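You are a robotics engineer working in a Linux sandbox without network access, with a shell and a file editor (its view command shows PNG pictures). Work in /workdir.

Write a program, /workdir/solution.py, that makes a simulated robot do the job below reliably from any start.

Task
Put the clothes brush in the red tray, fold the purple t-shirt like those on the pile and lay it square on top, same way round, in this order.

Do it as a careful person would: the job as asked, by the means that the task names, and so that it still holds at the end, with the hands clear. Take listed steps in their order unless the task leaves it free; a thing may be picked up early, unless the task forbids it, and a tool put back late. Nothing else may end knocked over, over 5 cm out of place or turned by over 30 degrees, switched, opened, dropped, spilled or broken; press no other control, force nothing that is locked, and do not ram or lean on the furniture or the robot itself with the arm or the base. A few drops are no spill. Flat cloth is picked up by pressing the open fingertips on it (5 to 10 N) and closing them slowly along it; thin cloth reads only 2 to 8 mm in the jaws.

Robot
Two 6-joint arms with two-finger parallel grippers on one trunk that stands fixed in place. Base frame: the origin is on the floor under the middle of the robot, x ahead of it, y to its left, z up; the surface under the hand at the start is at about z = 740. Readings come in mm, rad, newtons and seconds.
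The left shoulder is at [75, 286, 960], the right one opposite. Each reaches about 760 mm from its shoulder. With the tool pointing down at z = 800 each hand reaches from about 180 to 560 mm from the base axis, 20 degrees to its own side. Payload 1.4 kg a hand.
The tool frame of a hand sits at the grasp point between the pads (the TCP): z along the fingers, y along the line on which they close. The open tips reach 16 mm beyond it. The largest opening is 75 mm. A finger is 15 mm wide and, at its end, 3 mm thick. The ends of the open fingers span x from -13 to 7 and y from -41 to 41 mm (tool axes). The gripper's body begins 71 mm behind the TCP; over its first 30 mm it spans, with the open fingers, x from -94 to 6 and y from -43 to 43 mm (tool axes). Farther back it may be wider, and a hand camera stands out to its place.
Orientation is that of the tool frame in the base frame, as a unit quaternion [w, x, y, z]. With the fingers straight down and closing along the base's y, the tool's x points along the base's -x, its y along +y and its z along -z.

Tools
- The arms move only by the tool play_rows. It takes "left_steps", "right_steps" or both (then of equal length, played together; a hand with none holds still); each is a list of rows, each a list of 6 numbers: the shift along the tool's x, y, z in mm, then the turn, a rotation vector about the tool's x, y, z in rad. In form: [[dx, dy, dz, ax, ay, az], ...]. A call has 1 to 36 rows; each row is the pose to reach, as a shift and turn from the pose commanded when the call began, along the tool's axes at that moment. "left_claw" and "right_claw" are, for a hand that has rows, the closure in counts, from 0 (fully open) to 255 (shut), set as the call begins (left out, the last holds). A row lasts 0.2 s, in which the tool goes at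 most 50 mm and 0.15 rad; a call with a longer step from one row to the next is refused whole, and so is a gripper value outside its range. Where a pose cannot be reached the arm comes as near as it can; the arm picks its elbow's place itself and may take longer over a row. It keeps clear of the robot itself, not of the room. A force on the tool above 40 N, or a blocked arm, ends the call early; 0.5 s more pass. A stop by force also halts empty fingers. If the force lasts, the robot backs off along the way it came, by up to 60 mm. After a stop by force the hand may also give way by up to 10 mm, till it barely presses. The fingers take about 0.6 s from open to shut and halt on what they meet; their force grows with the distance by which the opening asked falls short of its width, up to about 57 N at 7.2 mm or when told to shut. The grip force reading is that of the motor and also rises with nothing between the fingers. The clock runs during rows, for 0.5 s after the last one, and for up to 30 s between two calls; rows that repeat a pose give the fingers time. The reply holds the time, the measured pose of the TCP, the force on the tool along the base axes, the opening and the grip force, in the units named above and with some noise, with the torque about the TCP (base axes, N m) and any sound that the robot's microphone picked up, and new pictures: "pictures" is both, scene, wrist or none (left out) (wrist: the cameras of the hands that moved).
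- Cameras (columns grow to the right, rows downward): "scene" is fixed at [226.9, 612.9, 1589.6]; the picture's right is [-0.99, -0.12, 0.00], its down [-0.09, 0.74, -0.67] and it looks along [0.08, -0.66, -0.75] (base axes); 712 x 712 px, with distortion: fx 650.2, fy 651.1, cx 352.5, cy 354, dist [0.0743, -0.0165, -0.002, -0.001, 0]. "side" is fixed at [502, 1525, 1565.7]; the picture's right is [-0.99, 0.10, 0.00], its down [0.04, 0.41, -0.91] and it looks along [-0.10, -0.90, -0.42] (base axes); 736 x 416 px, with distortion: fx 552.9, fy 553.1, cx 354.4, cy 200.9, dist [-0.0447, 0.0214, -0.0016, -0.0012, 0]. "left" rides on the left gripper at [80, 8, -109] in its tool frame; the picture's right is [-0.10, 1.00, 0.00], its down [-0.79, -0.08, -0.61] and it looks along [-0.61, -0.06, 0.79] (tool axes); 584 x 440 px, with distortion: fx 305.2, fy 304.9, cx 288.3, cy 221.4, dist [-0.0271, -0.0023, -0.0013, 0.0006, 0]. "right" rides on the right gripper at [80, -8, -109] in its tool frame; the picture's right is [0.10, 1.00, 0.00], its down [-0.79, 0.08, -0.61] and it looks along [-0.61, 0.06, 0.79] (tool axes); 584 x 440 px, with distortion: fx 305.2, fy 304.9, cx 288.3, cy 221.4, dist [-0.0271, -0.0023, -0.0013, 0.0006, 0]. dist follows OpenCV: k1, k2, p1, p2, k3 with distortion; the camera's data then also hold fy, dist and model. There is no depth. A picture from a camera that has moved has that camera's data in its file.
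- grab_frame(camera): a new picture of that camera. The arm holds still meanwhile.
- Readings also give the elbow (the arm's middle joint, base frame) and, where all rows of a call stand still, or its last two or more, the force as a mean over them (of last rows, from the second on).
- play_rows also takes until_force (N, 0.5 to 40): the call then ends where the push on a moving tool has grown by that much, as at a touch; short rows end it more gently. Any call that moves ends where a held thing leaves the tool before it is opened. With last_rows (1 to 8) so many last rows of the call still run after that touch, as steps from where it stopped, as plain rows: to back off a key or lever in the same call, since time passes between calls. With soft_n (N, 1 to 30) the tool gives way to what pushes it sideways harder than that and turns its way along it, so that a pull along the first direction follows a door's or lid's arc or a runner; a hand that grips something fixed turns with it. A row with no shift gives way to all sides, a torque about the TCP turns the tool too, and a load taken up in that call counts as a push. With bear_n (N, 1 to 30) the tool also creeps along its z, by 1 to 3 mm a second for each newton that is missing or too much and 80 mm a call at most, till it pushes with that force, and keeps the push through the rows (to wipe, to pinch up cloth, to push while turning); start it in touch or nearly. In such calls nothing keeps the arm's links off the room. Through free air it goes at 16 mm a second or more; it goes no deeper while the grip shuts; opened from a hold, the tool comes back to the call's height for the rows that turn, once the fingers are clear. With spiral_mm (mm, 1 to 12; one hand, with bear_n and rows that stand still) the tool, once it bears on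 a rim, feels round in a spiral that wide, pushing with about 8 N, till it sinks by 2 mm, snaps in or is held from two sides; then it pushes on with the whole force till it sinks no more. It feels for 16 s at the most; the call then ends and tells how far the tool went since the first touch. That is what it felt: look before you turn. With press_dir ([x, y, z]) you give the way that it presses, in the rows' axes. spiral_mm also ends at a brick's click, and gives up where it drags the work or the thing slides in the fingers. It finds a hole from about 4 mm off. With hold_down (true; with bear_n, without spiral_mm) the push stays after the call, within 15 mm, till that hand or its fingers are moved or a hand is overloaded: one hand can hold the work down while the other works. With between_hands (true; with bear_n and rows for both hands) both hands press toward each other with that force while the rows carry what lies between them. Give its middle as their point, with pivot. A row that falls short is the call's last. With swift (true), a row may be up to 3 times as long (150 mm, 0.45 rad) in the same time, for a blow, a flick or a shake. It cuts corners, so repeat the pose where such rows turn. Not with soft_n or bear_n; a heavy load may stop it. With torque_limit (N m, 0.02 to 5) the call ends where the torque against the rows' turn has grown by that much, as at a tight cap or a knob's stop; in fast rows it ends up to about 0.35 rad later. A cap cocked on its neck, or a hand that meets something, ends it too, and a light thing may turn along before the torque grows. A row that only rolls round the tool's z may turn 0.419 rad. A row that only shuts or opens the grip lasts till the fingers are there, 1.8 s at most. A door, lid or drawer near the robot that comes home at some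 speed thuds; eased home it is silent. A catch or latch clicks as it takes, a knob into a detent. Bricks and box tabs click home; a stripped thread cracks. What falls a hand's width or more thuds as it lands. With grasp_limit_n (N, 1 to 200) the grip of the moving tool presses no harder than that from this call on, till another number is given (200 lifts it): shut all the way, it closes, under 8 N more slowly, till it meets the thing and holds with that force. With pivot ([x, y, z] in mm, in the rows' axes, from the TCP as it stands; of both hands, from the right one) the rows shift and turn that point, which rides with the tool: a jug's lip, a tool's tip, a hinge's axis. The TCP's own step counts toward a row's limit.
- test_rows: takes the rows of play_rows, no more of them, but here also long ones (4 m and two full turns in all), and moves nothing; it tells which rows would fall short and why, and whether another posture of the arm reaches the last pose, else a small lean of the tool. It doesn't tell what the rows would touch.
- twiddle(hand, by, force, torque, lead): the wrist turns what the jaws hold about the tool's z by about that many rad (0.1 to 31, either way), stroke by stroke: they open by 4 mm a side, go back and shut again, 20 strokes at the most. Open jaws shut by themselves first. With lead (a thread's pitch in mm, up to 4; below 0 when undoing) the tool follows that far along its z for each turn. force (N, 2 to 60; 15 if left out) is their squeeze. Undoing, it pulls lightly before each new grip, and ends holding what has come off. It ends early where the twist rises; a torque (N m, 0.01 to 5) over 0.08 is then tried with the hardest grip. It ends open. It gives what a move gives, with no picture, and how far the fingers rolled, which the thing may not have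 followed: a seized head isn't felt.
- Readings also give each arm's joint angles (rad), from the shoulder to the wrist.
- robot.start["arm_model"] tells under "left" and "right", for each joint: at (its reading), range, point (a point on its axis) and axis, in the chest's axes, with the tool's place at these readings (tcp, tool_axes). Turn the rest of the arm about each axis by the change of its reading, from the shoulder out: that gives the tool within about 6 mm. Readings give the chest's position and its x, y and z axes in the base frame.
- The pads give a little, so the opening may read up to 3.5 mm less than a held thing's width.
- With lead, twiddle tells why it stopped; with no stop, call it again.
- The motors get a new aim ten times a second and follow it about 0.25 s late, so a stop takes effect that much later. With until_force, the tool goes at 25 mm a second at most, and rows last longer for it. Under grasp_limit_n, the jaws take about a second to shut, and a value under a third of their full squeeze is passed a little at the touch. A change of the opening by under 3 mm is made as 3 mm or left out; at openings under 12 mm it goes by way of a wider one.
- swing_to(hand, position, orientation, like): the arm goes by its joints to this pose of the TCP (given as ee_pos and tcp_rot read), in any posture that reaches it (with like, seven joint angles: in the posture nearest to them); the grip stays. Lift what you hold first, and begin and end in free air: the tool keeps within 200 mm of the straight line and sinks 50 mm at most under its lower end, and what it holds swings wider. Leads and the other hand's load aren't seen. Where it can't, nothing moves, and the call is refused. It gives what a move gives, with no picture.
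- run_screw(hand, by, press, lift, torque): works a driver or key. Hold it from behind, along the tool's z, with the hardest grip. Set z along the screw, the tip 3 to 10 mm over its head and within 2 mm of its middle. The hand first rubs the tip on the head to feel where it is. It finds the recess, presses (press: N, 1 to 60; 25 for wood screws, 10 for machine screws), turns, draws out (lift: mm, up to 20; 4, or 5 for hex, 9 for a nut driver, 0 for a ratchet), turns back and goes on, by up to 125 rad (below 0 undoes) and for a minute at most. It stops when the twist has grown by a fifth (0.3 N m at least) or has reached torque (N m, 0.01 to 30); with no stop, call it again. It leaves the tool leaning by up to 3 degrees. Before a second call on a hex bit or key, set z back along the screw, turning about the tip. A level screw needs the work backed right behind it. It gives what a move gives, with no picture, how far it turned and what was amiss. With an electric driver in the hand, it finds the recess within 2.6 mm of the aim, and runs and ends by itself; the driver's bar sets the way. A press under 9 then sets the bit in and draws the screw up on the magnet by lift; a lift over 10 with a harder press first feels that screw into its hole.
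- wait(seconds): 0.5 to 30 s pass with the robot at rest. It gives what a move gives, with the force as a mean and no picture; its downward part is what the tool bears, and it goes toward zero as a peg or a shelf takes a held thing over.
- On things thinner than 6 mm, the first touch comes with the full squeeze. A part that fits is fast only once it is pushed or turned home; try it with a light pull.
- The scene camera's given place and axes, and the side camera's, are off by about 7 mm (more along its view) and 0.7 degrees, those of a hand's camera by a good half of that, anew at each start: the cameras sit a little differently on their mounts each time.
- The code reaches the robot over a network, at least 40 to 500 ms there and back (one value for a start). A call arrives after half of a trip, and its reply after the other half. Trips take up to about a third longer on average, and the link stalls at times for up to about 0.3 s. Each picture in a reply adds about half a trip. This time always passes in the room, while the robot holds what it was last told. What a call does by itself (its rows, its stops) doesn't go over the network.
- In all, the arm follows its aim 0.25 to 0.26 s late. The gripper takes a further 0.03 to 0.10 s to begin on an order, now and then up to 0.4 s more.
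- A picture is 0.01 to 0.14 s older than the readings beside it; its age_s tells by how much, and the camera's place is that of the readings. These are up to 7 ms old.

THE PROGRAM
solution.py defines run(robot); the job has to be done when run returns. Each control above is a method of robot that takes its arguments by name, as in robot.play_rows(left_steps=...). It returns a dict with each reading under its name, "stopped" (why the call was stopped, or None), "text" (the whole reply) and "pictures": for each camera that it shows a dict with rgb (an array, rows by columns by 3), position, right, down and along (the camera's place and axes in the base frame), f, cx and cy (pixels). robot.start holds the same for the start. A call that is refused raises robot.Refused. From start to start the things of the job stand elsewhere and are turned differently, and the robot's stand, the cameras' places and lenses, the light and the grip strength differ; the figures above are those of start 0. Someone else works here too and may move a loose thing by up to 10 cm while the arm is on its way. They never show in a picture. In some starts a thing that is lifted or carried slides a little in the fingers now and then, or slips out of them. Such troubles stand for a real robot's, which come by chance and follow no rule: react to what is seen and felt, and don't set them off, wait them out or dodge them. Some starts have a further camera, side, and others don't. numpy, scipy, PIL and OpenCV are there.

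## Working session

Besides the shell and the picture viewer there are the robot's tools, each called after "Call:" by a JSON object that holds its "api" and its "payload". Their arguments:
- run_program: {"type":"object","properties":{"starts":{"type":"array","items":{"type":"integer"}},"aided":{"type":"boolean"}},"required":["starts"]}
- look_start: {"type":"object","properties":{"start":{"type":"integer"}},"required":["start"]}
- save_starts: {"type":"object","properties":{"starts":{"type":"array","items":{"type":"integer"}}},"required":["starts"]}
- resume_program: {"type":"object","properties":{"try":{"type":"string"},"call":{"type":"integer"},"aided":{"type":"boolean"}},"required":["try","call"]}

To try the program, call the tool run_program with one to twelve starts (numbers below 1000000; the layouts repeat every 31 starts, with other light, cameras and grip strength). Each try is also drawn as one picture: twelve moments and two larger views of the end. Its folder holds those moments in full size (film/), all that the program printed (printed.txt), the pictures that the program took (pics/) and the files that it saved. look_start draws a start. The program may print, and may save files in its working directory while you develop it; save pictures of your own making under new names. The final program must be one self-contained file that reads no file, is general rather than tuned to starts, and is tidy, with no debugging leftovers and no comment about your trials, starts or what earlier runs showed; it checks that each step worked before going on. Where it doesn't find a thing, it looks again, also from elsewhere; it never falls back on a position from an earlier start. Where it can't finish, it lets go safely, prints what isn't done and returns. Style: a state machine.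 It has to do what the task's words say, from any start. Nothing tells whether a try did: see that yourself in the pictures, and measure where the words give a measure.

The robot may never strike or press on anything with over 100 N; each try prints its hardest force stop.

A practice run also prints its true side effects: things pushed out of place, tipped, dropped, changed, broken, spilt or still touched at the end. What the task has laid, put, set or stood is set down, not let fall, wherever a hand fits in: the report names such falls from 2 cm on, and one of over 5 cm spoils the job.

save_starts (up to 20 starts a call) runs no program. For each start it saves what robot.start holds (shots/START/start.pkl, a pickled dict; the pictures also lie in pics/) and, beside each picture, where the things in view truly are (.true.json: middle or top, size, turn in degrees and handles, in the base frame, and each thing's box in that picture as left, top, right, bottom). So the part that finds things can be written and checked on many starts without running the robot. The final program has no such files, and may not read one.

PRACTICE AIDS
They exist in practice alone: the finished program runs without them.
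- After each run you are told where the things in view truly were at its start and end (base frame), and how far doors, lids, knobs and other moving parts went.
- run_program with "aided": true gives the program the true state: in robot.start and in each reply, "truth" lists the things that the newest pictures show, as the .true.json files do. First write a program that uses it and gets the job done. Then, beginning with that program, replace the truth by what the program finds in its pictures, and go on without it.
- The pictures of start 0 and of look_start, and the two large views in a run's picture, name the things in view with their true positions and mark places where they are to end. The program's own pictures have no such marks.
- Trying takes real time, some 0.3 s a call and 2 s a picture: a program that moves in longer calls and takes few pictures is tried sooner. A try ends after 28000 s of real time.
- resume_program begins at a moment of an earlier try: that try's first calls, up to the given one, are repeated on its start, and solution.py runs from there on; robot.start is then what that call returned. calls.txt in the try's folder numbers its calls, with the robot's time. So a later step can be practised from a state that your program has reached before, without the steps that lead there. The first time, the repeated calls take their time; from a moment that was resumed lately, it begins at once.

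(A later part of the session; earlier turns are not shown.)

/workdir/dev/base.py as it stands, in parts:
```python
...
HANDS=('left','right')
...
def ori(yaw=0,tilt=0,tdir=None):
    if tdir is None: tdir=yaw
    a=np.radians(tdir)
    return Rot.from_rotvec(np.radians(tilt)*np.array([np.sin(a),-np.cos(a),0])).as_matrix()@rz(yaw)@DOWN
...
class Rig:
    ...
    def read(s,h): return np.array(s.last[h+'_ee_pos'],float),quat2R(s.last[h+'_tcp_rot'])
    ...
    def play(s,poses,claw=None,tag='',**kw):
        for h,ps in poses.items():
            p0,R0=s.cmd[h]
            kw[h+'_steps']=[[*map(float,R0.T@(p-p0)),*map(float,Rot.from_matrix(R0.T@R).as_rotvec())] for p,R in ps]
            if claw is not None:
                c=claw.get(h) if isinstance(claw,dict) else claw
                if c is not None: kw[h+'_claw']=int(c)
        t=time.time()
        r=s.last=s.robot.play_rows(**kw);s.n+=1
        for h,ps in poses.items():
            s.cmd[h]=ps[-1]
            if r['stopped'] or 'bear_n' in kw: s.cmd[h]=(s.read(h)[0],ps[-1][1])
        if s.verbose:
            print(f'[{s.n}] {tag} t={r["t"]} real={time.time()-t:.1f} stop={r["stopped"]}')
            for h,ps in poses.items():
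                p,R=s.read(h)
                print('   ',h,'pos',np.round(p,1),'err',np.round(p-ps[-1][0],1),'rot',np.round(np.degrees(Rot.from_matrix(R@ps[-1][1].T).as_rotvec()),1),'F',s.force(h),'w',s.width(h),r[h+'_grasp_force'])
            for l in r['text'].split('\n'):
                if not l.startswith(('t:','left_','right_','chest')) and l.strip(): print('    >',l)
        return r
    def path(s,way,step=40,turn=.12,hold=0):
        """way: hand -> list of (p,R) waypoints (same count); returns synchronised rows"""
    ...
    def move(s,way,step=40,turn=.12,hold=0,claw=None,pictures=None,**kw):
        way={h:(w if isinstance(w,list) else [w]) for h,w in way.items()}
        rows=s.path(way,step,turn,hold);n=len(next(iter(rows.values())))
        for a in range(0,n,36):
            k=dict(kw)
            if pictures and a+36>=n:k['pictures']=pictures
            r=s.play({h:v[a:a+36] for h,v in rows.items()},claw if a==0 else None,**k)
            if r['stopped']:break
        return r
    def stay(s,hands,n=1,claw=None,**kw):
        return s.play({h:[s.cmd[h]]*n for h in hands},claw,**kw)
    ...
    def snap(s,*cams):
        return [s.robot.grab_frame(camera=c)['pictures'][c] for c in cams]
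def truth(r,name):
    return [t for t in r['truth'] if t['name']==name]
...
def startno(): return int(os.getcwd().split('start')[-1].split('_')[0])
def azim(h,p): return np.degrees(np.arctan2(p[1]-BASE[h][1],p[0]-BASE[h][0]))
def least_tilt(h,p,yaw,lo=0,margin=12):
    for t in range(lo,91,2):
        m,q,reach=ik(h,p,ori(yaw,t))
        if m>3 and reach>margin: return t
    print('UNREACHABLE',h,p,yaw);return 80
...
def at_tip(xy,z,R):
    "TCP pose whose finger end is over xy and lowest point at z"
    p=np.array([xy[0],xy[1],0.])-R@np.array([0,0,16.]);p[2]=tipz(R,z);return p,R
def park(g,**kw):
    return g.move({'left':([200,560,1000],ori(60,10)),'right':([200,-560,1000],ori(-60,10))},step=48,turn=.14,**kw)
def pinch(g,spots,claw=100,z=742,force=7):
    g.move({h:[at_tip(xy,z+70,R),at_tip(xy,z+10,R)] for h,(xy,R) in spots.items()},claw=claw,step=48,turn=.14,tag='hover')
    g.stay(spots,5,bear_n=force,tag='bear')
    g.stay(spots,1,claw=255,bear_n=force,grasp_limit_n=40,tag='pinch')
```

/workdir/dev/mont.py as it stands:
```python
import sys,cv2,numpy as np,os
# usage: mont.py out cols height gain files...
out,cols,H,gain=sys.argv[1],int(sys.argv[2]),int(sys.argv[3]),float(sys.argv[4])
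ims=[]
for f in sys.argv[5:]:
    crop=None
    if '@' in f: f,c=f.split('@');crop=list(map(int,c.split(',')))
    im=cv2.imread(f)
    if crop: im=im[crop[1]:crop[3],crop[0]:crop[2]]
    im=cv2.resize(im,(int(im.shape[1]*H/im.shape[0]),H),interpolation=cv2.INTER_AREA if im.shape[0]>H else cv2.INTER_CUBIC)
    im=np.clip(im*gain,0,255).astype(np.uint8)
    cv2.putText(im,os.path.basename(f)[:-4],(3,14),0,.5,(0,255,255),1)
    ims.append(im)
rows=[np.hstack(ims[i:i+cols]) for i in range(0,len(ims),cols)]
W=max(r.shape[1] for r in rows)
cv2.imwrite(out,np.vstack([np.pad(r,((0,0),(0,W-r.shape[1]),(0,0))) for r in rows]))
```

```bash
cd /workdir; sed -i "s/if not l.startswith(('t:','left_','right_','chest')) and l.strip()/if not l.startswith(('t:','left_','right_','chest')) and l.strip() and 'joints allow' not in l/" dev/base.py; ls -l --time-style=full-iso runs/004_start*/solution.py runs/004_start*/printed.txt; grep -v "joints allow" runs/004_start0/printed.txt | cut -c1-200 | head -52; echo; grep -v "joints allow" runs/004_start31/printed.txt | cut -c1-200 | head -22; P=runs/004_start0/pics; ls $P | tr '\n' ' '
```

```text
-rw-r--r-- 1 agent agent 8371 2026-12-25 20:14:48.405855171 +0000 runs/004_start0/printed.txt
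-rw-r--r-- 1 agent agent 1336 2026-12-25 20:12:05.203991707 +0000 runs/004_start0/solution.py
-rw-r--r-- 1 agent agent 9526 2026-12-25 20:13:30.589858666 +0000 runs/004_start31/printed.txt
-rw-r--r-- 1 agent agent 1336 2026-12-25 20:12:05.056033634 +0000 runs/004_start31/solution.py
[1] hover t=3.7 real=4.8 stop=None
    left pos [631.8  71.  772.8] err [1.5 0.5 3.7] rot [-0.3 -0.4  0.4] F [-2.5  1.1  1.2] w 46.1 0.0
    right pos [211.   68.8 771.8] err [3.  0.9 3. ] rot [ 0.6 -0.6 -0.1] F [-0.9  0.   0.9] w 46.1 0.0
[2] bear t=5.5 real=8.9 stop=None
    left pos [639.6  68.6 758.3] err [  9.3  -1.9 -10.8] rot [-0.3 -0.4  0.4] F [-9.8  2.8  1.5] w 46.1 0.0
    right pos [208.6  68.3 764.8] err [ 0.6  0.4 -4. ] rot [ 0.5 -0.6 -0. ] F [0.9 0.  3.9] w 46.1 0.1
[3] pinch t=8.8 real=28.4 stop=None
    left pos [653.   58.7 757. ] err [13.4 -9.9 -1.3] rot [-0.7 -0.2 -0.3] F [-7.   2.1  7.6] w 2.9 34.9
    right pos [208.9  69.2 763.9] err [ 0.3  0.9 -0.9] rot [ 0.8 -0.8  0.1] F [2.2 0.4 8.4] w 3.6 36.4
[4] up t=12.0 real=25.7 stop=None
    left pos [627.1 -60.1 911.2] err [ -4.    5.3 -34.5] rot [0.7 1.6 0.2] F [ 4.4 -2.3 -0.3] w 2.9 35.3
    right pos [207.7 -71.2 927.6] err [ -0.3   0.9 -21.2] rot [ 0.4 -0.8 -0.1] F [1.9 1.9 0. ] w 3.4 35.6
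[5] down t=16.3 real=30.7 stop=None
    left pos [636.6 119.5 757.9] err [  2.6  -5.2 -11.2] rot [-0.9 -1.1 -0.9] F [-2.1  0.1  2.3] w 2.9 34.8
    right pos [206.8 113.4 767.4] err [-1.2 -9.5 -1.4] rot [-0.9 -0.1 -0. ] F [-1.6 -8.6  6.9] w 3.6 36.1
[6] open t=18.9 real=18.5 stop=None
    left pos [638.2 124.2 757. ] err [  4.2  -0.5 -12.1] rot [-0.9 -1.3 -0.4] F [-0.2 -0.9  2. ] w 45.6 0.7
    right pos [208.7 111.5 771.3] err [  0.7 -11.4   2.5] rot [-1.3 -0.2 -0.2] F [ 0.2  0.9 -0.2] w 45.6 0.0
[7] off t=20.0 real=7.7 stop=None
    left pos [631.8 128.9 809.9] err [ -2.2   4.2 -29.2] rot [-0.4  0.6 -0.1] F [-1.1  1.1 -1. ] w 45.6 0.1
    right pos [204.8 115.6 785.5] err [ -3.2  -7.3 -53.3] rot [-0.5 -0.  -0.2] F [ 0.4 -0.1 -0.7] w 45.6 0.0
    > right hand out of reach, approached as far as the arm can: row 2 (row 2: the arm would meet the other arm; short by 29.0 mm and 0.0 rad)
[8] away t=23.0 real=4.6 stop=None
    right pos [ 257.1 -383.   908. ] err [ -2.9  -3.  -52. ] rot [-0.5 -0.5 -0. ] F [-2.1  1.1 -1.7] w 45.6 0.0
    left pos [418.1 381.6 933.5] err [ -1.9   1.6 -26.5] rot [-0.4  0.7  0.3] F [-2.9 -1.1 -1.6] w 45.6 0.2
[9]  t=25.4 real=3.9 stop=None
    left pos [197.5 561.5 978.3] err [ -2.5   1.5 -21.7] rot [ 0.2 -0.2 -0.3] F [-0.7 -2.4 -1.9] w 45.6 0.0
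    right pos [ 193.3 -562.5  948.9] err [ -6.7  -2.5 -51.1] rot [-0.1  0.2  0.5] F [ 0.9 -0.5 -0.7] w 45.6 0.0
[{'name': 'purple t-shirt', 'centre': [440.0, -1.0, 744.0], 'corners': [[179.0, -155.0, 744.0], [566.0, -250.0, 742.0], [634.0, 143.0, 745.0], [190.0, 112.0, 762.0]], 'top_z': 767.0, 'own_corners': [[
[10] hover t=29.3 real=2.7 stop=None
    right pos [ 625.8 -100.9  785.1] err [-4.8 -5.9 15.9] rot [ 0.1  0.2 -0.7] F [-8.6 -2.6  0.4] w 45.6 0.0
    left pos [209.6 -78.4 809.8] err [ 1.6 14.5 41. ] rot [ 0.  -0.4  1.7] F [-3.3  6.1  0.6] w 45.6 0.0
    > left hand out of reach, approached as far as the arm can: row 15 (row 15: the arm would meet the other arm; short by 8.0 mm and 0.017 rad)
[11] bear t=31.1 real=1.2 stop=None
    right pos [635.4 -96.2 772.1] err [ 4.8 -1.2  2.9] rot [ 0.2 -0.2 -0.5] F [-4.4 -2.3  0.1] w 45.6 0.1
    left pos [208.9 -80.4 795.4] err [ 0.9 12.5 26.6] rot [-0.  -0.5  1.4] F [0.3 0.5 0.9] w 45.6 0.1
[12] pinch t=33.3 real=2.7 stop=None
    right pos [636.8 -95.5 769.1] err [ 1.4  0.7 -3. ] rot [ 0.  -0.1 -0. ] F [-2.2 -0.8  0.1] w 0.0 40.8
    left pos [207.5 -79.8 791. ] err [-1.4  0.6 -4.4] rot [-0.3 -0.4  1.3] F [ 1.  -0.7  0.8] w 0.0 26.2
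[13] up t=34.2 real=2.7 stop=None
    right pos [635.7 -90.2 784.2] err [   4.4 -150.8 -156.9] rot [-11.1  22.9 -12. ] F [10.2  3.4 -0.3] w 0.0 40.6
    left pos [206.6 -78.1 792. ] err [  -1.4 -145.2 -151.8] rot [ 0.3 -0.2  1.3] F [ 0.6 -0.4 -0.7] w 0.0 26.2
    > left hand out of reach, approached as far as the arm can: row 1 (row 1: the arm would meet the other arm; short by 8.0 mm and 0.0 rad)
[14] down t=35.8 real=3.6 stop=None
    right pos [628.2 -99.8 782.3] err [-5.9  0.3 13.2] rot [-1.4  3.5  0.4] F [ 3.6  2.  -1.5] w 0.0 40.3
    left pos [207.1 -85.3 792.4] err [-0.9 12.6 23.6] rot [-0.3 -0.6  1.2] F [-1.5  4.2  0.2] w 0.0 25.9
    > left hand out of reach, approached as far as the arm can: row 1 (row 1: the arm would meet the other arm; short by 11.0 mm and 0.0 rad)
[15] open t=37.7 real=1.6 stop=None
    left pos [207.4 -85.7 791.2] err [-0.6 12.2 22.4] rot [-0.2 -0.5  1.2] F [-0.1 -0.9  0.7] w 45.8 0.0
    right pos [ 628.4 -100.5  783.9] err [-5.7 -0.4 14.8] rot [-1.4  3.3  0.3] F [ 2.3  0.4 -0.1] w 45.6 0.0
[16] off t=38.7 real=0.9 stop=None
    left pos [205.8 -82.3 795.6] err [ -2.2  15.6 -43.2] rot [ 0.5 -0.   1.2] F [ 0.4  0.2 -0.8] w 45.8 0.1

[1] hover t=3.9 real=4.0 stop=None
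    left pos [628.7  71.7 831.8] err [-1.6  1.2 62.7] rot [ 0.1 -0.2  0.4] F [ 5.8 -2.7 -0.1] w 28.3 0.0
    right pos [209.2  58.8 830.8] err [ 1.2 -9.1 62. ] rot [ 0.1 -0.6 -0.3] F [-1.  -2.6 -0.3] w 28.3 0.1
    > right hand out of reach, approached as far as the arm can: row 13 (row 13: the arm would meet the other arm; short by 8.0 mm and 0.0 rad)
[2] bear t=5.8 real=2.2 stop=None
    left pos [637.8  67.9 818.9] err [ 7.5 -2.6 49.8] rot [ 0.1 -0.3  0.3] F [-3.9  1.1 -0.6] w 28.3 0.0
    right pos [208.5  59.  817.7] err [ 0.5 -8.9 48.9] rot [ 0.1 -0.6 -0.2] F [-0.5  0.6  0.8] w 28.3 0.0
[3] pinch t=7.6 real=2.8 stop=None
    left pos [636.5  66.6 814.7] err [-1.3 -1.3 -4.2] rot [ 0.3 -0.   0.2] F [-8.2  4.  -0.5] w 0.0 43.7
    right pos [207.3  59.  815.7] err [-1.2  0.  -2. ] rot [ 0.3 -0.3 -0.4] F [-1.3 -1.6  0.2] w 0.0 43.2
[4] up t=10.5 real=4.9 stop=None
    left pos [631.7 -63.  941.6] err [ 0.6  2.4 -4.1] rot [0.3 0.6 0.2] F [ 0.6 -0.7 -0.2] w 0.0 43.9
    right pos [206.5 -67.5 947. ] err [-1.5  4.6 -1.8] rot [ 0.2  0.  -0.5] F [0.2 1.2 0.3] w 0.0 43.8
[5] down t=13.5 real=5.2 stop=None
    left pos [634.3  31.  893.9] err [  0.3 -93.7 124.8] rot [ -4.  -10.1  -8.1] F [-8.3  3.5 -1.1] w 0.0 43.6
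    right pos [207.3  17.8 896.1] err [  -0.7 -105.1  127.3] rot [-0.2 -0.2 -0.2] F [-0.1 -2.9 -0.4] w 0.0 44.0
    > right hand out of reach, approached as far as the arm can: row 6 (row 6: the arm would meet the other arm; short by 12.0 mm and 0.0 rad)
[6] open t=15.7 real=2.0 stop=None
    left pos [633.1  31.1 891.8] err [ -0.9 -93.6 122.7] rot [-4.  -9.5 -8.2] F [-2.7  0.3  0.6] w 28.0 0.1
    right pos [208.  19. 896.] err [  -0.  -103.9  127.2] rot [ 0.  -0.2 -0.3] F [ 0.4 -0.3  0.1] w 28.0 0.1
[7] off t=16.9 real=1.3 stop=None
    left pos [626.9  36.  912.9] err [ -7.1 -88.7  73.8] rot [-3.6 -8.5 -8.1] F [-5.1  2.4 -1.7] w 28.0 0.0
000_left.json 000_left.png 000_right.json 000_right.png 000_scene.json 000_scene.png 000_side.json 000_side.png 005_scene.json 005_scene.png 006_side.json 006_side.png 007_left.json 007_left.png 007_right.json 007_right.png 007_scene.json 007_scene.png 012_scene.json 012_scene.png 017_scene.json 017_scene.png 018_side.json 018_side.png 019_left.json 019_left.png 019_right.json 019_right.png 019_scene.json 019_scene.png 024_scene.json 024_scene.png 
```

View /workdir/runs/004_start0/film.png

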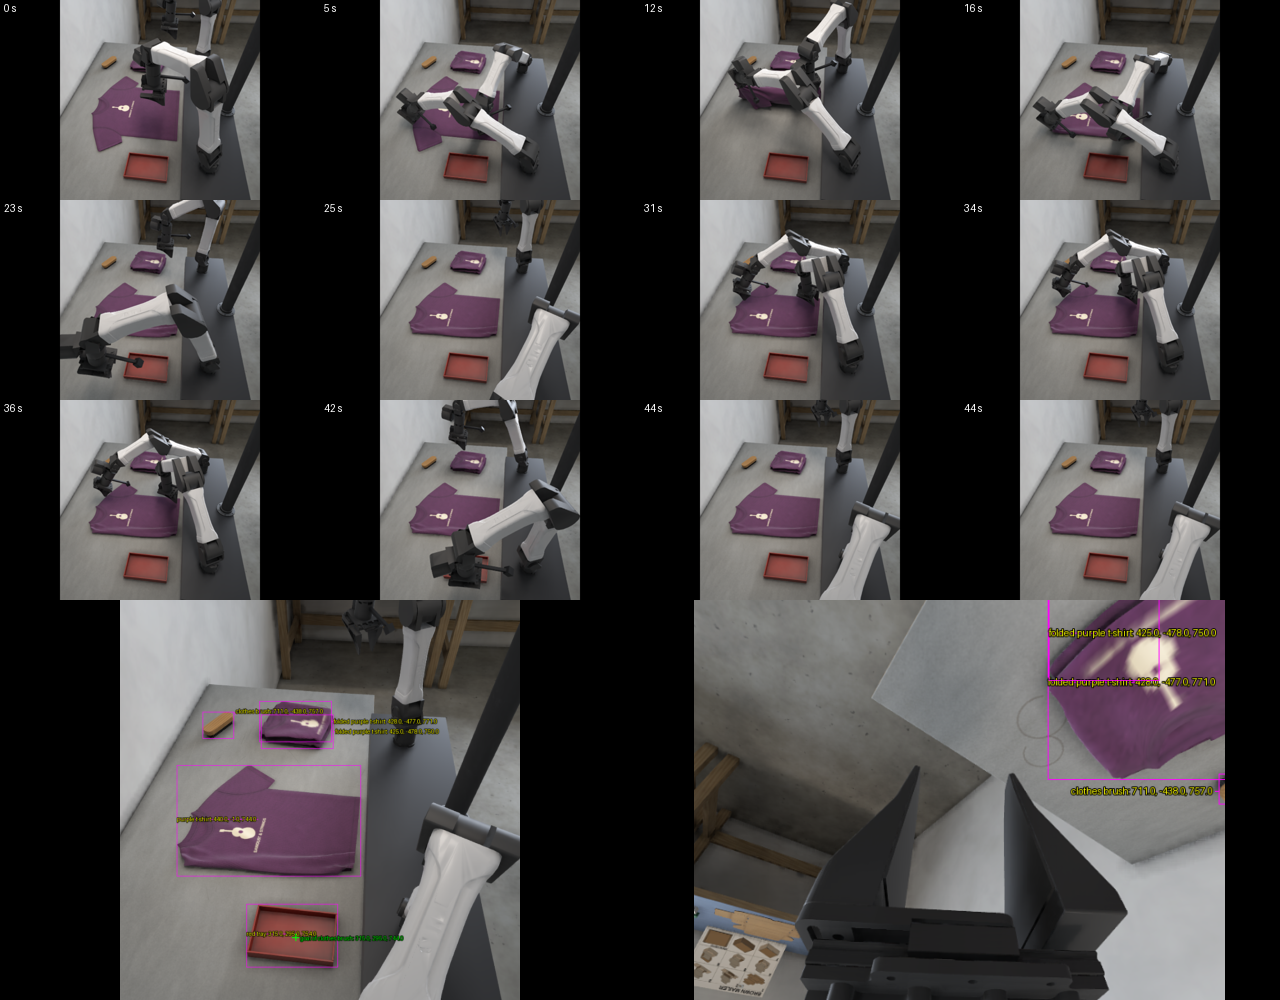

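```bash
cd /workdir; P=runs/004_start0/pics; python3 dev/mont.py view/a.png 3 400 1.5 $P/005_scene.png@50,100,550,550 $P/006_side.png@200,60,520,320 $P/007_scene.png@50,200,600,620 $P/007_left.png $P/007_right.png $P/012_scene.png@90,250,450,530
```

```text
(no output)
```

View /workdir/view/a.png

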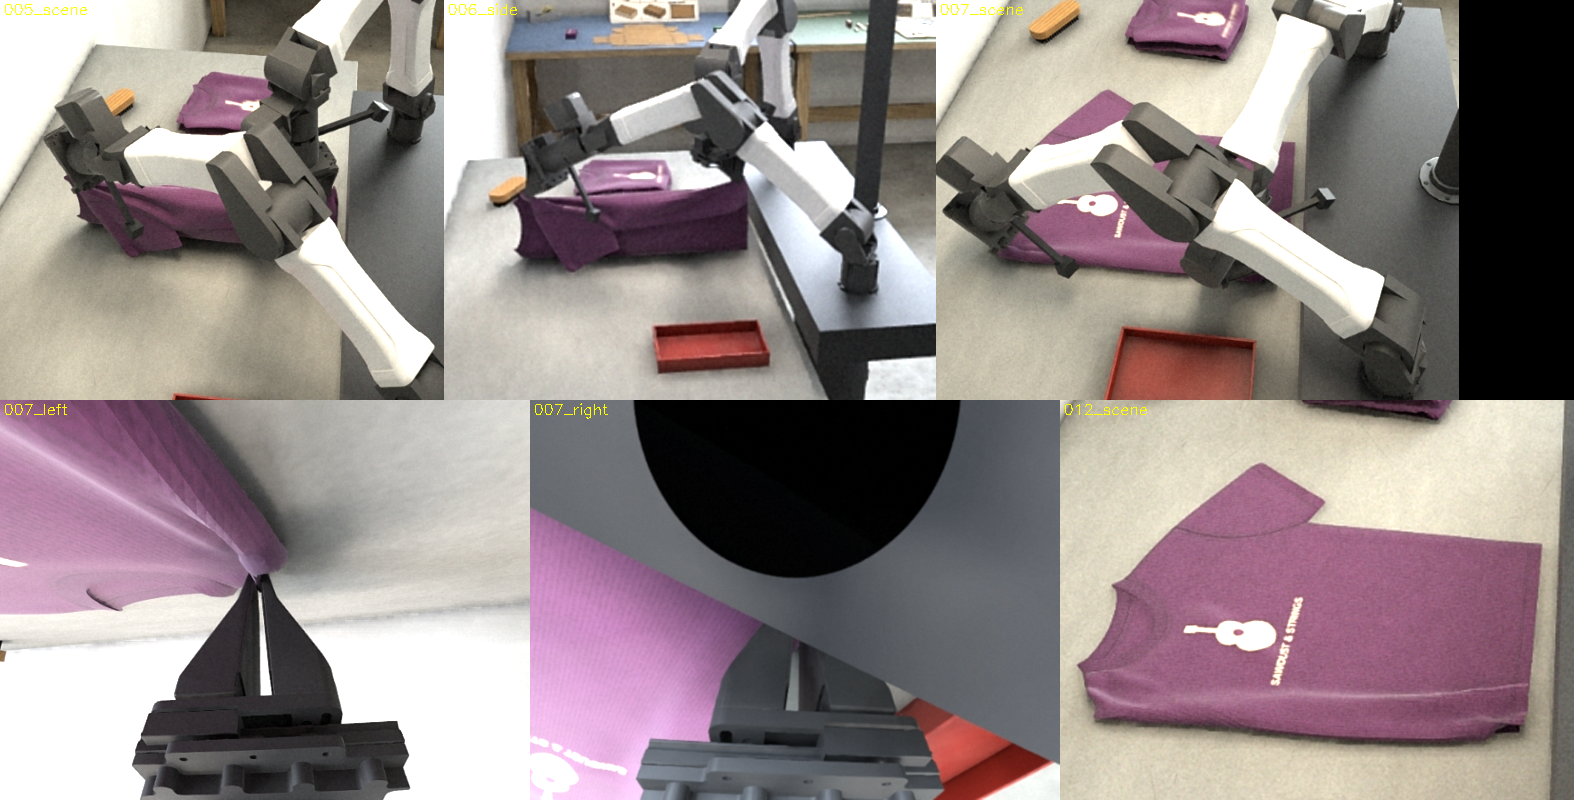

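```bash
cd /workdir; cat > dev/layouts.py <<'E'
import json,glob,numpy as np
def layout(i):
    o={}
    for f in glob.glob(f'/workdir/shots/{i%31}/pics/*.true.json'):
        for t in json.load(open(f))['things']:
            if t['name']=='clothes brush':o['brush']=t
            elif t['name']=='purple t-shirt':o['shirt']=t
            elif t['name']=='red tray' and 'centre' in t:o['tray']=t
            elif t['name'].startswith('folded') and t['centre'][2]>760:o['pile']=t
    return o
if __name__=='__main__':
    for i in range(31):
        o=layout(i);c=np.array(o['pile']['centre'][:2]);a=np.radians(o['pile']['yaw']+90)
        u=np.array([np.cos(a),np.sin(a)]);v=np.array([-u[1],u[0]])
        d=lambda p,b=(60,300):int(np.linalg.norm(p-b))
        nl=c-112*u+95*v;fl=c+122*u+95*v;nr=c-112*u-95*v
        b=np.array(o['brush']['centre'][:2]);az=np.degrees(np.arctan2(b[1]+300,b[0]-60))
        rel=(o['brush']['yaw']+90-az+90)%180-90
        print(i,'x0',o['shirt']['own_corners'][0][0],'yc',o['shirt']['neck'][1],'rot',o['pile']['yaw']+90,'NL',nl.round(),d(nl),'FL',fl.round(),d(fl),'NR',nr.round(),d(nr,(60,-300)),'| brush r',d(b,(60,-300)),'rel',int(rel))
E
python3 dev/layouts.py
python3 - <<'E'
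import re
s=open('/workdir/dev/base.py').read()
s=s.replace("""            if r['stopped'] or 'bear_n' in kw: s.cmd[h]=(s.read(h)[0],ps[-1][1])
""","""            if r['stopped'] or 'out of reach' in r['text']: s.cmd[h]=s.read(h)
""")
s=s.replace("if r['stopped']:break","if r['stopped'] or 'out of reach' in r['text']:break")
s=s[:s.index('def pinch')]+'''def pinch(g,spots,claw=100,z=742,depth=18,pre=True,pictures=None):
    g.move({h:[at_tip(xy,z+70,R),at_tip(xy,z+12,R)] for h,(xy,R) in spots.items()},claw=claw,step=48,turn=.14,tag='hover')
    g.move({h:at_tip(xy,z-depth,R) for h,(xy,R) in spots.items()},step=12,tag='press')
    kw={'pictures':pictures} if pictures else {}
    g.stay(spots,1,claw=255,grasp_limit_n=40,tag='pinch',**kw)
'''
open('/workdir/dev/base.py','w').write(s)
E
cat > solution.py <<'E'
import sys,os
sys.path.insert(0,'/workdir/dev')
from base import *
def side(g,s,x0,y,b,claw,H=200):
    far,near=('left','right') if s>0 else ('right','left')
    pf=np.array([x0+455,y]);pn=np.array([x0+36,y])
    def Rf(xy,z,lo=0):
        yaw=azim(far,xy)
        return ori(yaw,least_tilt(far,np.r_[xy,z+14],yaw,lo,18))
    Rn=ori(s*88,25)
    g.move({far:([430,s*250,930],ori(0,20)),near:([270,-s*130,930],ori(s*70,20))},step=48,turn=.14,tag='pre')
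    pinch(g,{far:(pf,Rf(pf,742)),near:(pn,Rn)},claw)
    def way(pts):
        w={far:[],near:[]}
        for v,z in pts:
            f=pf+[0,s*v];n=pn+[0,s*v]
            w[far].append(at_tip(f,742+z,Rf(f,742+z,36)));w[near].append(at_tip(n,742+z,Rn))
        return w
    g.move(way([(0,25),(-.4*H,.55*H),(-H,H)]),step=30,hold=1,tag='up',pictures='scene')
    g.snap('side')
    g.move(way([(-H+30,H-25),(b-25,25),(b,6)]),step=22,tag='down')
    g.stay(HANDS,1,claw=claw,tag='open')
    g.move({h:[(g.cmd[h][0]+[0,0,70],None),w] for h,w in {far:([400,s*400,980],ori(s*20,20)),near:([260,-s*350,980],ori(s*20,10))}.items()},step=48,turn=.14,tag='away')
    park(g,pictures='scene')
    print(truth(g.last,'purple t-shirt'))
    return truth(g.last,'purple t-shirt')[0]
def middle(g,x,ys,claw,H=275):
    sp={'left':(np.array([x,ys+88]),ori(-90,28)),'right':(np.array([x,ys-88]),ori(90,28))}
    g.move({'left':([400,280,930],ori(-50,20)),'right':([400,-280,930],ori(50,20))},step=48,turn=.14,tag='pre')
    pinch(g,sp,claw,z=746,pictures='both')
    ry=lambda a:Rot.from_euler('y',-a,degrees=True).as_matrix()
    def way(pts): return {h:[at_tip(xy+[u,0],742+z,ry(a)@R) for u,z,a in pts] for h,(xy,R) in sp.items()}
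    g.move(way([(0,30,0),(80,150,25),(170,H,50)]),step=30,hold=2,tag='up',pictures='both')
    g.snap('side')
    g.move(way([(140,H-25,45),(-100,35,0),(-130,14,-10)]),step=22,tag='down',pictures='both')
    g.stay(HANDS,1,claw=claw,tag='open')
    g.move({h:[(g.cmd[h][0]+[0,s*30,70],None),([300,s*400,980],ori(0,10))] for h,s in (('left',1),('right',-1))},step=48,turn=.14,tag='away')
    park(g,pictures='scene')
    print(truth(g.last,'purple t-shirt'))
def run(robot):
    g=Rig(robot);V=startno()//31
    t=truth(robot.start,'purple t-shirt')[0]
    x0=t['own_corners'][0][0];yc=t['neck'][1]
    claw=[100,145,175][V]
    t=side(g,1,x0,yc+107,35,claw)
    t=side(g,-1,x0,t['neck'][1]-107,5,claw)
    middle(g,x0+245,t['neck'][1],claw)
E
```

```text
0 x0 184.0 yc -40.0 rot -6.0 NL [ 327. -371.] 721 FL [ 559. -395.] 855 NR [ 307. -560.] 358 | brush r 665 rel 74
1 x0 184.0 yc 110.0 rot -17.0 NL [ 277. -177.] 524 FL [ 500. -246.] 701 NR [ 221. -359.] 171 | brush r 566 rel 37
2 x0 184.0 yc -40.0 rot 0.0 NL [ 236. -367.] 689 FL [ 470. -367.] 782 NR [ 236. -557.] 311 | brush r 567 rel 74
3 x0 184.0 yc -40.0 rot -2.0 NL [ 233. -374.] 696 FL [ 467. -382.] 794 NR [ 227. -564.] 312 | brush r 527 rel 55
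4 x0 184.0 yc -40.0 rot 0.0 NL [ 224. -365.] 684 FL [ 458. -365.] 775 NR [ 224. -555.] 303 | brush r 679 rel -29
5 x0 184.0 yc 110.0 rot 10.0 NL [ 268. -225.] 564 FL [ 499. -184.] 653 NR [ 301. -412.] 265 | brush r 651 rel -17
6 x0 184.0 yc -40.0 rot -9.0 NL [ 254. -309.] 638 FL [ 485. -345.] 772 NR [ 225. -496.] 256 | brush r 679 rel 54
7 x0 184.0 yc 60.0 rot 2.0 NL [ 244. -258.] 587 FL [ 478. -250.] 690 NR [ 250. -448.] 241 | brush r 655 rel -62
8 x0 234.0 yc 60.0 rot 14.0 NL [ 320. -309.] 662 FL [ 547. -252.] 736 NR [ 366. -493.] 362 | brush r 665 rel 6
9 x0 184.0 yc 110.0 rot 10.0 NL [ 214. -249.] 570 FL [ 445. -208.] 637 NR [ 247. -436.] 231 | brush r 679 rel -22
10 x0 184.0 yc 10.0 rot 0.0 NL [ 213. -298.] 617 FL [ 447. -298.] 712 NR [ 213. -488.] 242 | brush r 605 rel -16
11 x0 234.0 yc 60.0 rot -3.0 NL [ 282. -273.] 614 FL [ 516. -286.] 742 NR [ 272. -463.] 267 | brush r 587 rel -8
12 x0 184.0 yc -40.0 rot 17.0 NL [ 225. -416.] 734 FL [ 449. -347.] 755 NR [ 281. -598.] 370 | brush r 549 rel 35
13 x0 184.0 yc -40.0 rot -9.0 NL [ 259. -304.] 635 FL [ 490. -340.] 771 NR [ 230. -491.] 255 | brush r 582 rel -2
14 x0 184.0 yc 60.0 rot 2.0 NL [ 270. -283.] 619 FL [ 504. -275.] 726 NR [ 276. -473.] 276 | brush r 640 rel 36
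15 x0 234.0 yc 60.0 rot 5.0 NL [ 269. -233.] 572 FL [ 502. -213.] 677 NR [ 286. -422.] 256 | brush r 598 rel -5
16 x0 184.0 yc 10.0 rot 5.0 NL [ 216. -311.] 630 FL [ 449. -291.] 707 NR [ 233. -500.] 264 | brush r 650 rel -58
17 x0 184.0 yc 10.0 rot -10.0 NL [ 257. -321.] 651 FL [ 488. -362.] 787 NR [ 224. -508.] 265 | brush r 583 rel -49
18 x0 184.0 yc 10.0 rot -2.0 NL [ 276. -330.] 666 FL [ 510. -338.] 781 NR [ 270. -520.] 303 | brush r 636 rel -6
19 x0 184.0 yc 60.0 rot 5.0 NL [ 286. -266.] 609 FL [ 519. -246.] 713 NR [ 303. -455.] 288 | brush r 557 rel 57
20 x0 234.0 yc 60.0 rot 8.0 NL [ 300. -289.] 635 FL [ 532. -256.] 729 NR [ 326. -477.] 319 | brush r 581 rel -54
21 x0 184.0 yc 10.0 rot 3.0 NL [ 206. -317.] 634 FL [ 440. -305.] 714 NR [ 216. -507.] 259 | brush r 590 rel 26
22 x0 234.0 yc 60.0 rot -3.0 NL [ 270. -250.] 589 FL [ 504. -263.] 716 NR [ 260. -440.] 244 | brush r 634 rel 88
23 x0 184.0 yc 10.0 rot 9.0 NL [ 210. -288.] 606 FL [ 441. -251.] 669 NR [ 239. -475.] 250 | brush r 566 rel 55
24 x0 234.0 yc 110.0 rot -9.0 NL [ 282. -166.] 515 FL [ 513. -202.] 676 NR [ 253. -353.] 199 | brush r 614 rel 78
25 x0 184.0 yc -40.0 rot -26.0 NL [ 291. -344.] 683 FL [ 501. -446.] 866 NR [ 208. -514.] 260 | brush r 700 rel -86
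26 x0 184.0 yc -40.0 rot 4.0 NL [ 206. -371.] 686 FL [ 439. -355.] 756 NR [ 219. -561.] 305 | brush r 649 rel -45
27 x0 184.0 yc 110.0 rot -2.0 NL [ 259. -222.] 558 FL [ 493. -230.] 684 NR [ 253. -412.] 222 | brush r 630 rel -55
28 x0 184.0 yc 10.0 rot -1.0 NL [ 200. -253.] 570 FL [ 434. -257.] 670 NR [ 196. -443.] 197 | brush r 578 rel -25
29 x0 184.0 yc 10.0 rot 8.0 NL [ 200. -341.] 655 FL [ 432. -308.] 712 NR [ 226. -529.] 282 | brush r 523 rel 82
30 x0 184.0 yc -90.0 rot 16.0 NL [ 277. -456.] 786 FL [ 502. -391.] 820 NR [ 330. -638.] 432 | brush r 621 rel 50
```

Call:
{"api": "run_program", "payload": {"starts": [0,31,62], "aided": true}}

```text
start 0: the program ran to its end; ended at 79 s after 30 calls; force stops 0; side effects: none; picture: runs/005_start0/film.png
truly, at the start (base frame, mm): clothes brush middle [711.0, -438.0, 757.0], turned -27.0 degrees; red tray top [315.0, 295.0, 744.0], turned -90.0 degrees; purple t-shirt middle [444.0, -40.0, 742.0], its own corners (two of the hem, then the upper outer ends) [[184.0, 142.0, 742.0], [184.0, -222.0, 743.0], [571.0, -315.0, 743.0], [571.0, 234.0, 743.0]], the middle of its top edge [668.0, -40.0, 742.0], 100% lying open; folded purple t-shirt middle [428.0, -477.0, 771.0], turned -96.0 degrees; folded purple t-shirt middle [425.0, -478.0, 750.0], turned -99.0 degrees; red tray middle [315.0, 295.0, 754.0], turned -90.0 degrees
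truly, at the end (base frame, mm): clothes brush middle [711.0, -438.0, 757.0], turned -27.0 degrees; red tray top [315.0, 295.0, 744.0], turned -90.0 degrees; purple t-shirt middle [406.0, 1.0, 751.0], its own corners (two of the hem, then the upper outer ends) [[506.0, 158.0, 752.0], [491.0, -95.0, 744.0], [493.0, -37.0, 745.0], [465.0, 38.0, 745.0]], the middle of its top edge [517.0, 16.0, 744.0], 35% lying open; folded purple t-shirt middle [428.0, -477.0, 771.0], turned -96.0 degrees; folded purple t-shirt middle [425.0, -478.0, 750.0], turned -99.0 degrees; red tray middle [315.0, 295.0, 754.0], turned -90.0 degrees
.5] err [-0.7  2.7 -2.5] rot [0.1 0.1 0. ] F [-4.2  0.6 -1.3] w 45.6 0.1
    right pos [ 397.9 -277.7  929.2] err [-2.1  2.3 -0.8] rot [ 0.   0.2 -0.4] F [-3.9 -0.3 -1. ] w 45.4 0.1
[20] hover t=57.6 real=3.4 stop=None
    left pos [430.8 102.9 777. ] err [1.8 0.4 1.6] rot [ 0.  -0.5 -0. ] F [ 1.2 -1.4  0.6] w 45.6 0.0
    right pos [430.6 -85.7 779.5] err [1.6 2.8 4.1] rot [ 0.1 -0.5 -0.3] F [ 0.1 -0.3  0.9] w 45.4 0.0
[21] press t=59.0 real=9.1 stop=None
    left pos [434.2 100.5 757.8] err [ 5.2 -2.  12.4] rot [-0.6 -1.  -0.3] F [-2.2  1.1  8. ] w 45.6 0.0
    right pos [431.8 -83.  759.9] err [ 2.8  5.5 14.5] rot [ 0.7 -1.  -0.1] F [-0.7  0.3  6.8] w 45.4 0.6
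[22] pinch t=61.8 real=27.6 stop=None
    left pos [435.8  97.  757. ] err [ 6.8 -5.5 11.6] rot [-1.8 -1.3 -0.5] F [-1.   0.1  5.4] w 4.8 35.0
    right pos [434.5 -80.2 758.7] err [ 5.5  8.3 13.3] rot [ 1.5 -1.4  0.2] F [-2.5 -1.2  5.8] w 3.4 35.9
[23] up t=65.8 real=36.9 stop=None
    left pos [ 585.   101.7 1018.8] err [-3.2 -0.8 -9.4] rot [-0.2  1.6 -0.5] F [-1.7  0.1 -1.2] w 4.3 33.2
    right pos [ 582.4  -84.4 1016.8] err [ -5.8   4.1 -11.4] rot [0.  1.6 0.5] F [-0.3  0.1 -0.3] w 3.4 35.5
[24] down t=71.2 real=41.4 stop=None
    left pos [306.8 104.  772.7] err [ 5.3  1.5 -0.4] rot [-0.4 -1.9 -0.5] F [-0.3 -0.1  1.1] w 4.1 31.4
    right pos [305.2 -85.9 773.1] err [ 3.7  2.6 -0. ] rot [ 0.4 -1.2  0.4] F [-2.5 -1.5  1.1] w 3.1 34.4
[25] open t=73.3 real=16.1 stop=None
    left pos [303.7 104.3 771.8] err [ 2.2  1.8 -1.3] rot [-0.2 -0.7 -0.5] F [0.3 0.3 0.2] w 45.6 0.0
    right pos [302.9 -86.  773.4] err [1.4 2.5 0.3] rot [ 0.3 -0.5  0.2] F [-0.8 -0.1  0.2] w 45.4 0.1
[26] away t=76.8 real=10.6 stop=None
    left pos [302.1 402.1 975.2] err [ 2.1  2.1 -4.8] rot [-0.1  0.  -1. ] F [-2.6 -1.7 -1.8] w 45.6 0.0
    right pos [ 300.2 -396.3  977.9] err [ 0.2  3.7 -2.1] rot [ 0.2 -0.1  0.8] F [-1.9  1.4 -1. ] w 45.4 0.2
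[27]  t=79.2 real=4.8 stop=None
    left pos [205.1 561.7 996.4] err [ 5.1  1.7 -3.6] rot [-0.3 -0.6 -1.1] F [-1.9 -3.  -2.6] w 45.6 0.1
    right pos [ 201.3 -556.6  997.6] err [ 1.3  3.4 -2.4] rot [-0.2 -0.3  1.1] F [-1.7  2.4 -1.7] w 45.4 0.0
[{'name': 'purple t-shirt', 'centre': [406.0, 1.0, 751.0], 'corners': [[299.0, -108.0, 755.0], [506.0, -124.0, 765.0], [506.0, 158.0, 752.0], [294.0, 110.0, 761.0]], 'top_z': 779.0, 'own_corners': [[506.0, 158.0, 752.0], [491.0, -95.0, 744.0], [493.0, -37.0, 745.0], [465.0, 38.0, 745.0]], 'lies_open': 0.35, 'neck': [517.0, 16.0, 744.0]}]

start 31: the program ran to its end; ended at 91 s after 30 calls; force stops 0; side effects: none; picture: runs/005_start31/film.png
truly, at the start (base frame, mm): clothes brush middle [711.0, -438.0, 757.0], turned -27.0 degrees; red tray top [315.0, 295.0, 744.0], turned -90.0 degrees; purple t-shirt middle [444.0, -40.0, 742.0], its own corners (two of the hem, then the upper outer ends) [[184.0, 142.0, 742.0], [184.0, -222.0, 743.0], [571.0, -315.0, 743.0], [571.0, 234.0, 743.0]], the middle of its top edge [668.0, -40.0, 742.0], 100% lying open; folded purple t-shirt middle [428.0, -477.0, 771.0], turned -96.0 degrees; folded purple t-shirt middle [425.0, -478.0, 750.0], turned -99.0 degrees; red tray middle [315.0, 295.0, 754.0], turned -90.0 degrees
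truly, at the end (base frame, mm): clothes brush middle [711.0, -438.0, 757.0], turned -27.0 degrees; red tray top [315.0, 295.0, 744.0], turned -90.0 degrees; purple t-shirt middle [505.0, 35.0, 756.0], its own corners (two of the hem, then the upper outer ends) [[329.0, 152.0, 742.0], [447.0, 99.0, 741.0], [607.0, 54.0, 745.0], [615.0, -12.0, 741.0]], the middle of its top edge [662.0, 8.0, 742.0], 33% lying open; folded purple t-shirt middle [428.0, -477.0, 771.0], turned -96.0 degrees; folded purple t-shirt middle [425.0, -478.0, 750.0], turned -99.0 degrees; red tray middle [315.0, 295.0, 754.0], turned -90.0 degrees
7] rot [-0.1 -0.   0.1] F [ 1.2  0.3 -0.1] w 31.9 0.0
    right pos [ 397.  -278.9  926. ] err [-3.   1.1 -4. ] rot [ 0.1 -0.2 -0.3] F [-4.1 -0.1 -2.2] w 31.9 0.0
[20] hover t=63.9 real=2.5 stop=None
    left pos [431.2  73.  775.5] err [ 2.2 -1.5  0.1] rot [-0.1 -0.5 -0.2] F [ 1.7 -0.1  1.7] w 31.9 0.1
    right pos [ 430.3 -117.3  774.4] err [ 1.3 -0.8 -1. ] rot [ 0.2 -0.4 -0.4] F [ 0.2 -0.1  1.7] w 31.9 0.0
[21] press t=65.4 real=7.2 stop=None
    left pos [433.1  70.7 756.6] err [ 4.1 -3.8 11.2] rot [-0.7 -0.8 -0.3] F [-0.1  0.9  6.1] w 32.2 0.6
    right pos [ 432.6 -113.8  757.7] err [ 3.6  2.7 12.3] rot [ 0.9 -1.  -0.4] F [-2.1 -1.4  7.1] w 32.2 0.9
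[22] pinch t=71.4 real=41.2 stop=None
    left pos [435.5  68.  756.6] err [ 6.5 -6.5 11.2] rot [-1.7 -1.5 -0.2] F [-3.1  0.8  5.2] w 2.8 34.3
    right pos [ 435.3 -110.3  756.7] err [ 6.3  6.2 11.3] rot [ 1.7 -1.6 -0.3] F [-1.3 -0.8  6.5] w 0.0 16.2
[23] up t=75.8 real=34.8 stop=None
    left pos [ 583.3   72.7 1019.9] err [-4.9 -1.8 -8.3] rot [-0.   1.7 -0.7] F [-3.   0.8 -0.8] w 2.5 33.1
    right pos [ 585.2 -114.9 1023.7] err [-3.   1.6 -4.5] rot [0.5 0.5 0.3] F [-0.8 -1.2 -1. ] w 0.0 16.3
[24] down t=81.9 real=40.0 stop=None
    left pos [308.   73.7 770.6] err [ 6.5 -0.8 -2.5] rot [-0.2 -1.8 -0.4] F [-0.8  0.7  1.5] w 2.5 33.0
    right pos [ 302.  -114.8  770.6] err [ 0.5  1.7 -2.5] rot [ 0.3 -0.9 -0. ] F [-3.8 -2.   1.5] w 0.0 15.6
[25] open t=83.9 real=14.4 stop=None
    left pos [306.9  74.1 771. ] err [ 5.4 -0.4 -2.1] rot [-0.2 -1.5 -0.5] F [-0.5  0.   1.1] w 32.5 0.1
    right pos [ 302.5 -114.8  771. ] err [ 1.   1.7 -2.1] rot [ 0.3 -0.9 -0. ] F [-0.6 -1.  -0.2] w 31.9 0.1
[26] away t=87.7 real=9.7 stop=None
    left pos [302.  397.1 974. ] err [ 2.  -2.9 -6. ] rot [-0.1 -0.2 -1.2] F [-3.2 -0.5 -2.4] w 32.5 0.2
    right pos [ 299.9 -398.   974.9] err [-0.1  2.  -5.1] rot [ 0.2 -0.4  0.6] F [-1.7  0.7 -2. ] w 31.9 0.1
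[27]  t=90.2 real=5.0 stop=None
    left pos [203.2 559.5 994.6] err [ 3.2 -0.5 -5.4] rot [ 0.1 -0.8 -0.9] F [-1.8 -2.1 -1.5] w 32.5 0.1
    right pos [ 199.3 -558.3  994. ] err [-0.7  1.7 -6. ] rot [ 0.2 -0.3  0.7] F [-1.2  3.9 -2.3] w 31.9 0.1
[{'name': 'purple t-shirt', 'centre': [505.0, 35.0, 756.0], 'corners': [[663.0, -102.0, 748.0], [670.0, 68.0, 742.0], [329.0, 152.0, 742.0], [307.0, 52.0, 761.0]], 'top_z': 799.0, 'own_corners': [[329.0, 152.0, 742.0], [447.0, 99.0, 741.0], [607.0, 54.0, 745.0], [615.0, -12.0, 741.0]], 'lies_open': 0.33, 'neck': [662.0, 8.0, 742.0]}]

start 62: the program ran to its end; ended at 87 s after 30 calls; force stops 0; side effects: none; picture: runs/005_start62/film.png
truly, at the start (base frame, mm): clothes brush middle [711.0, -438.0, 757.0], turned -27.0 degrees; red tray top [315.0, 295.0, 744.0], turned -90.0 degrees; purple t-shirt middle [444.0, -40.0, 742.0], its own corners (two of the hem, then the upper outer ends) [[184.0, 142.0, 742.0], [184.0, -222.0, 743.0], [571.0, -315.0, 743.0], [571.0, 234.0, 743.0]], the middle of its top edge [668.0, -40.0, 742.0], 100% lying open; folded purple t-shirt middle [428.0, -477.0, 771.0], turned -96.0 degrees; folded purple t-shirt middle [425.0, -478.0, 750.0], turned -99.0 degrees; red tray middle [315.0, 295.0, 754.0], turned -90.0 degrees
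truly, at the end (base frame, mm): clothes brush middle [711.0, -438.0, 757.0], turned -27.0 degrees; red tray top [315.0, 295.0, 744.0], turned -90.0 degrees; purple t-shirt middle [529.0, 48.0, 759.0], its own corners (two of the hem, then the upper outer ends) [[345.0, 102.0, 742.0], [395.0, 120.0, 742.0], [680.0, 14.0, 749.0], [619.0, 47.0, 744.0]], the middle of its top edge [684.0, 27.0, 744.0], 30% lying open; folded purple t-shirt middle [428.0, -477.0, 771.0], turned -96.0 degrees; folded purple t-shirt middle [425.0, -478.0, 750.0], turned -99.0 degrees; red tray middle [315.0, 295.0, 754.0], turned -90.0 degrees
[-0.3  1.4 -4.4] rot [-0.1  0.2  0. ] F [-2.7 -0.4 -0.6] w 24.0 0.1
    right pos [ 398.9 -276.9  926.4] err [-1.1  3.1 -3.6] rot [-0.   0.3 -0.1] F [-3.2 -0.8 -0.2] w 23.2 0.0
[20] hover t=60.5 real=2.7 stop=None
    left pos [431.4  94.8 773.6] err [ 2.4 -1.7 -1.8] rot [ 0.1 -0.3 -0.2] F [-0.9  0.8  1.4] w 24.0 0.2
    right pos [432.  -89.7 774.7] err [ 3.   4.8 -0.7] rot [ 0.1 -0.4 -0.3] F [1.  0.5 0.9] w 23.2 0.0
[21] press t=62.7 real=10.4 stop=None
    left pos [436.4  90.  756.5] err [ 7.4 -6.5 11.1] rot [-1.3 -1.1 -0.6] F [ 1.5 -0.4  4.7] w 23.2 0.0
    right pos [436.5 -87.  757.9] err [ 7.5  7.5 12.5] rot [ 0.7 -1.2 -0.1] F [-1.7 -0.4  5.6] w 23.2 0.3
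[22] pinch t=68.6 real=35.2 stop=None
    left pos [437.3  89.7 756.3] err [ 8.3 -6.8 10.9] rot [-1.8 -1.3 -0.4] F [-2.   1.2  5.7] w 1.9 34.9
    right pos [437.  -85.8 757.2] err [ 8.   8.7 11.8] rot [ 1.3 -1.3  0. ] F [-1.8 -0.3  5.7] w 0.0 21.6
[23] up t=72.7 real=29.9 stop=None
    left pos [ 584.    92.8 1014.6] err [ -4.2  -3.7 -13.6] rot [ 0.1  1.9 -0.6] F [-1.7  0.1 -1. ] w 1.8 35.0
    right pos [ 584.2  -85.1 1023.7] err [-4.   9.4 -4.5] rot [0.5 0.5 0.5] F [-1.2  0.1 -0.5] w 0.0 21.0
[24] down t=78.3 real=33.9 stop=None
    left pos [305.2  99.7 772. ] err [ 3.7  3.2 -1.1] rot [-0.1 -1.2 -0.7] F [-1.1  0.6  0.9] w 1.8 34.8
    right pos [304.6 -91.9 772.3] err [ 3.1  2.6 -0.8] rot [-0.1 -0.6  0. ] F [-3.1 -1.1  0.3] w 0.0 21.5
[25] open t=80.1 real=13.2 stop=None
    left pos [303.9  99.3 771.7] err [ 2.4  2.8 -1.4] rot [-0.1 -0.6 -0.7] F [-0.2 -0.4  0.1] w 23.8 0.0
    right pos [304.3 -91.  771.7] err [ 2.8  3.5 -1.4] rot [-0.1 -0.6  0.2] F [-0.3 -0.1  0.5] w 24.0 0.0
[26] away t=83.7 real=9.1 stop=None
    left pos [304.  398.5 977.6] err [ 4.  -1.5 -2.4] rot [-0.3  0.  -1.1] F [-2.7 -1.  -2.3] w 23.8 0.1
    right pos [ 301.2 -394.2  974.4] err [ 1.2  5.8 -5.6] rot [ 0.1 -0.4  0.9] F [-2.8  2.9 -2.7] w 24.0 0.0
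[27]  t=86.4 real=5.3 stop=None
    left pos [203.5 558.9 997.1] err [ 3.5 -1.1 -2.9] rot [-0.1  0.  -0.8] F [-2.6 -4.1 -2.6] w 23.8 0.1
    right pos [ 203.5 -553.6  995.1] err [ 3.5  6.4 -4.9] rot [ 0.1 -0.5  0.8] F [ 0.3  0.8 -1. ] w 24.0 0.1
[{'name': 'purple t-shirt', 'centre': [529.0, 48.0, 759.0], 'corners': [[626.0, -86.0, 755.0], [687.0, 77.0, 747.0], [319.0, 125.0, 744.0], [301.0, 100.0, 760.0]], 'top_z': 802.0, 'own_corners': [[345.0, 102.0, 742.0], [395.0, 120.0, 742.0], [680.0, 14.0, 749.0], [619.0, 47.0, 744.0]], 'lies_open': 0.3, 'neck': [684.0, 27.0, 744.0]}]
```

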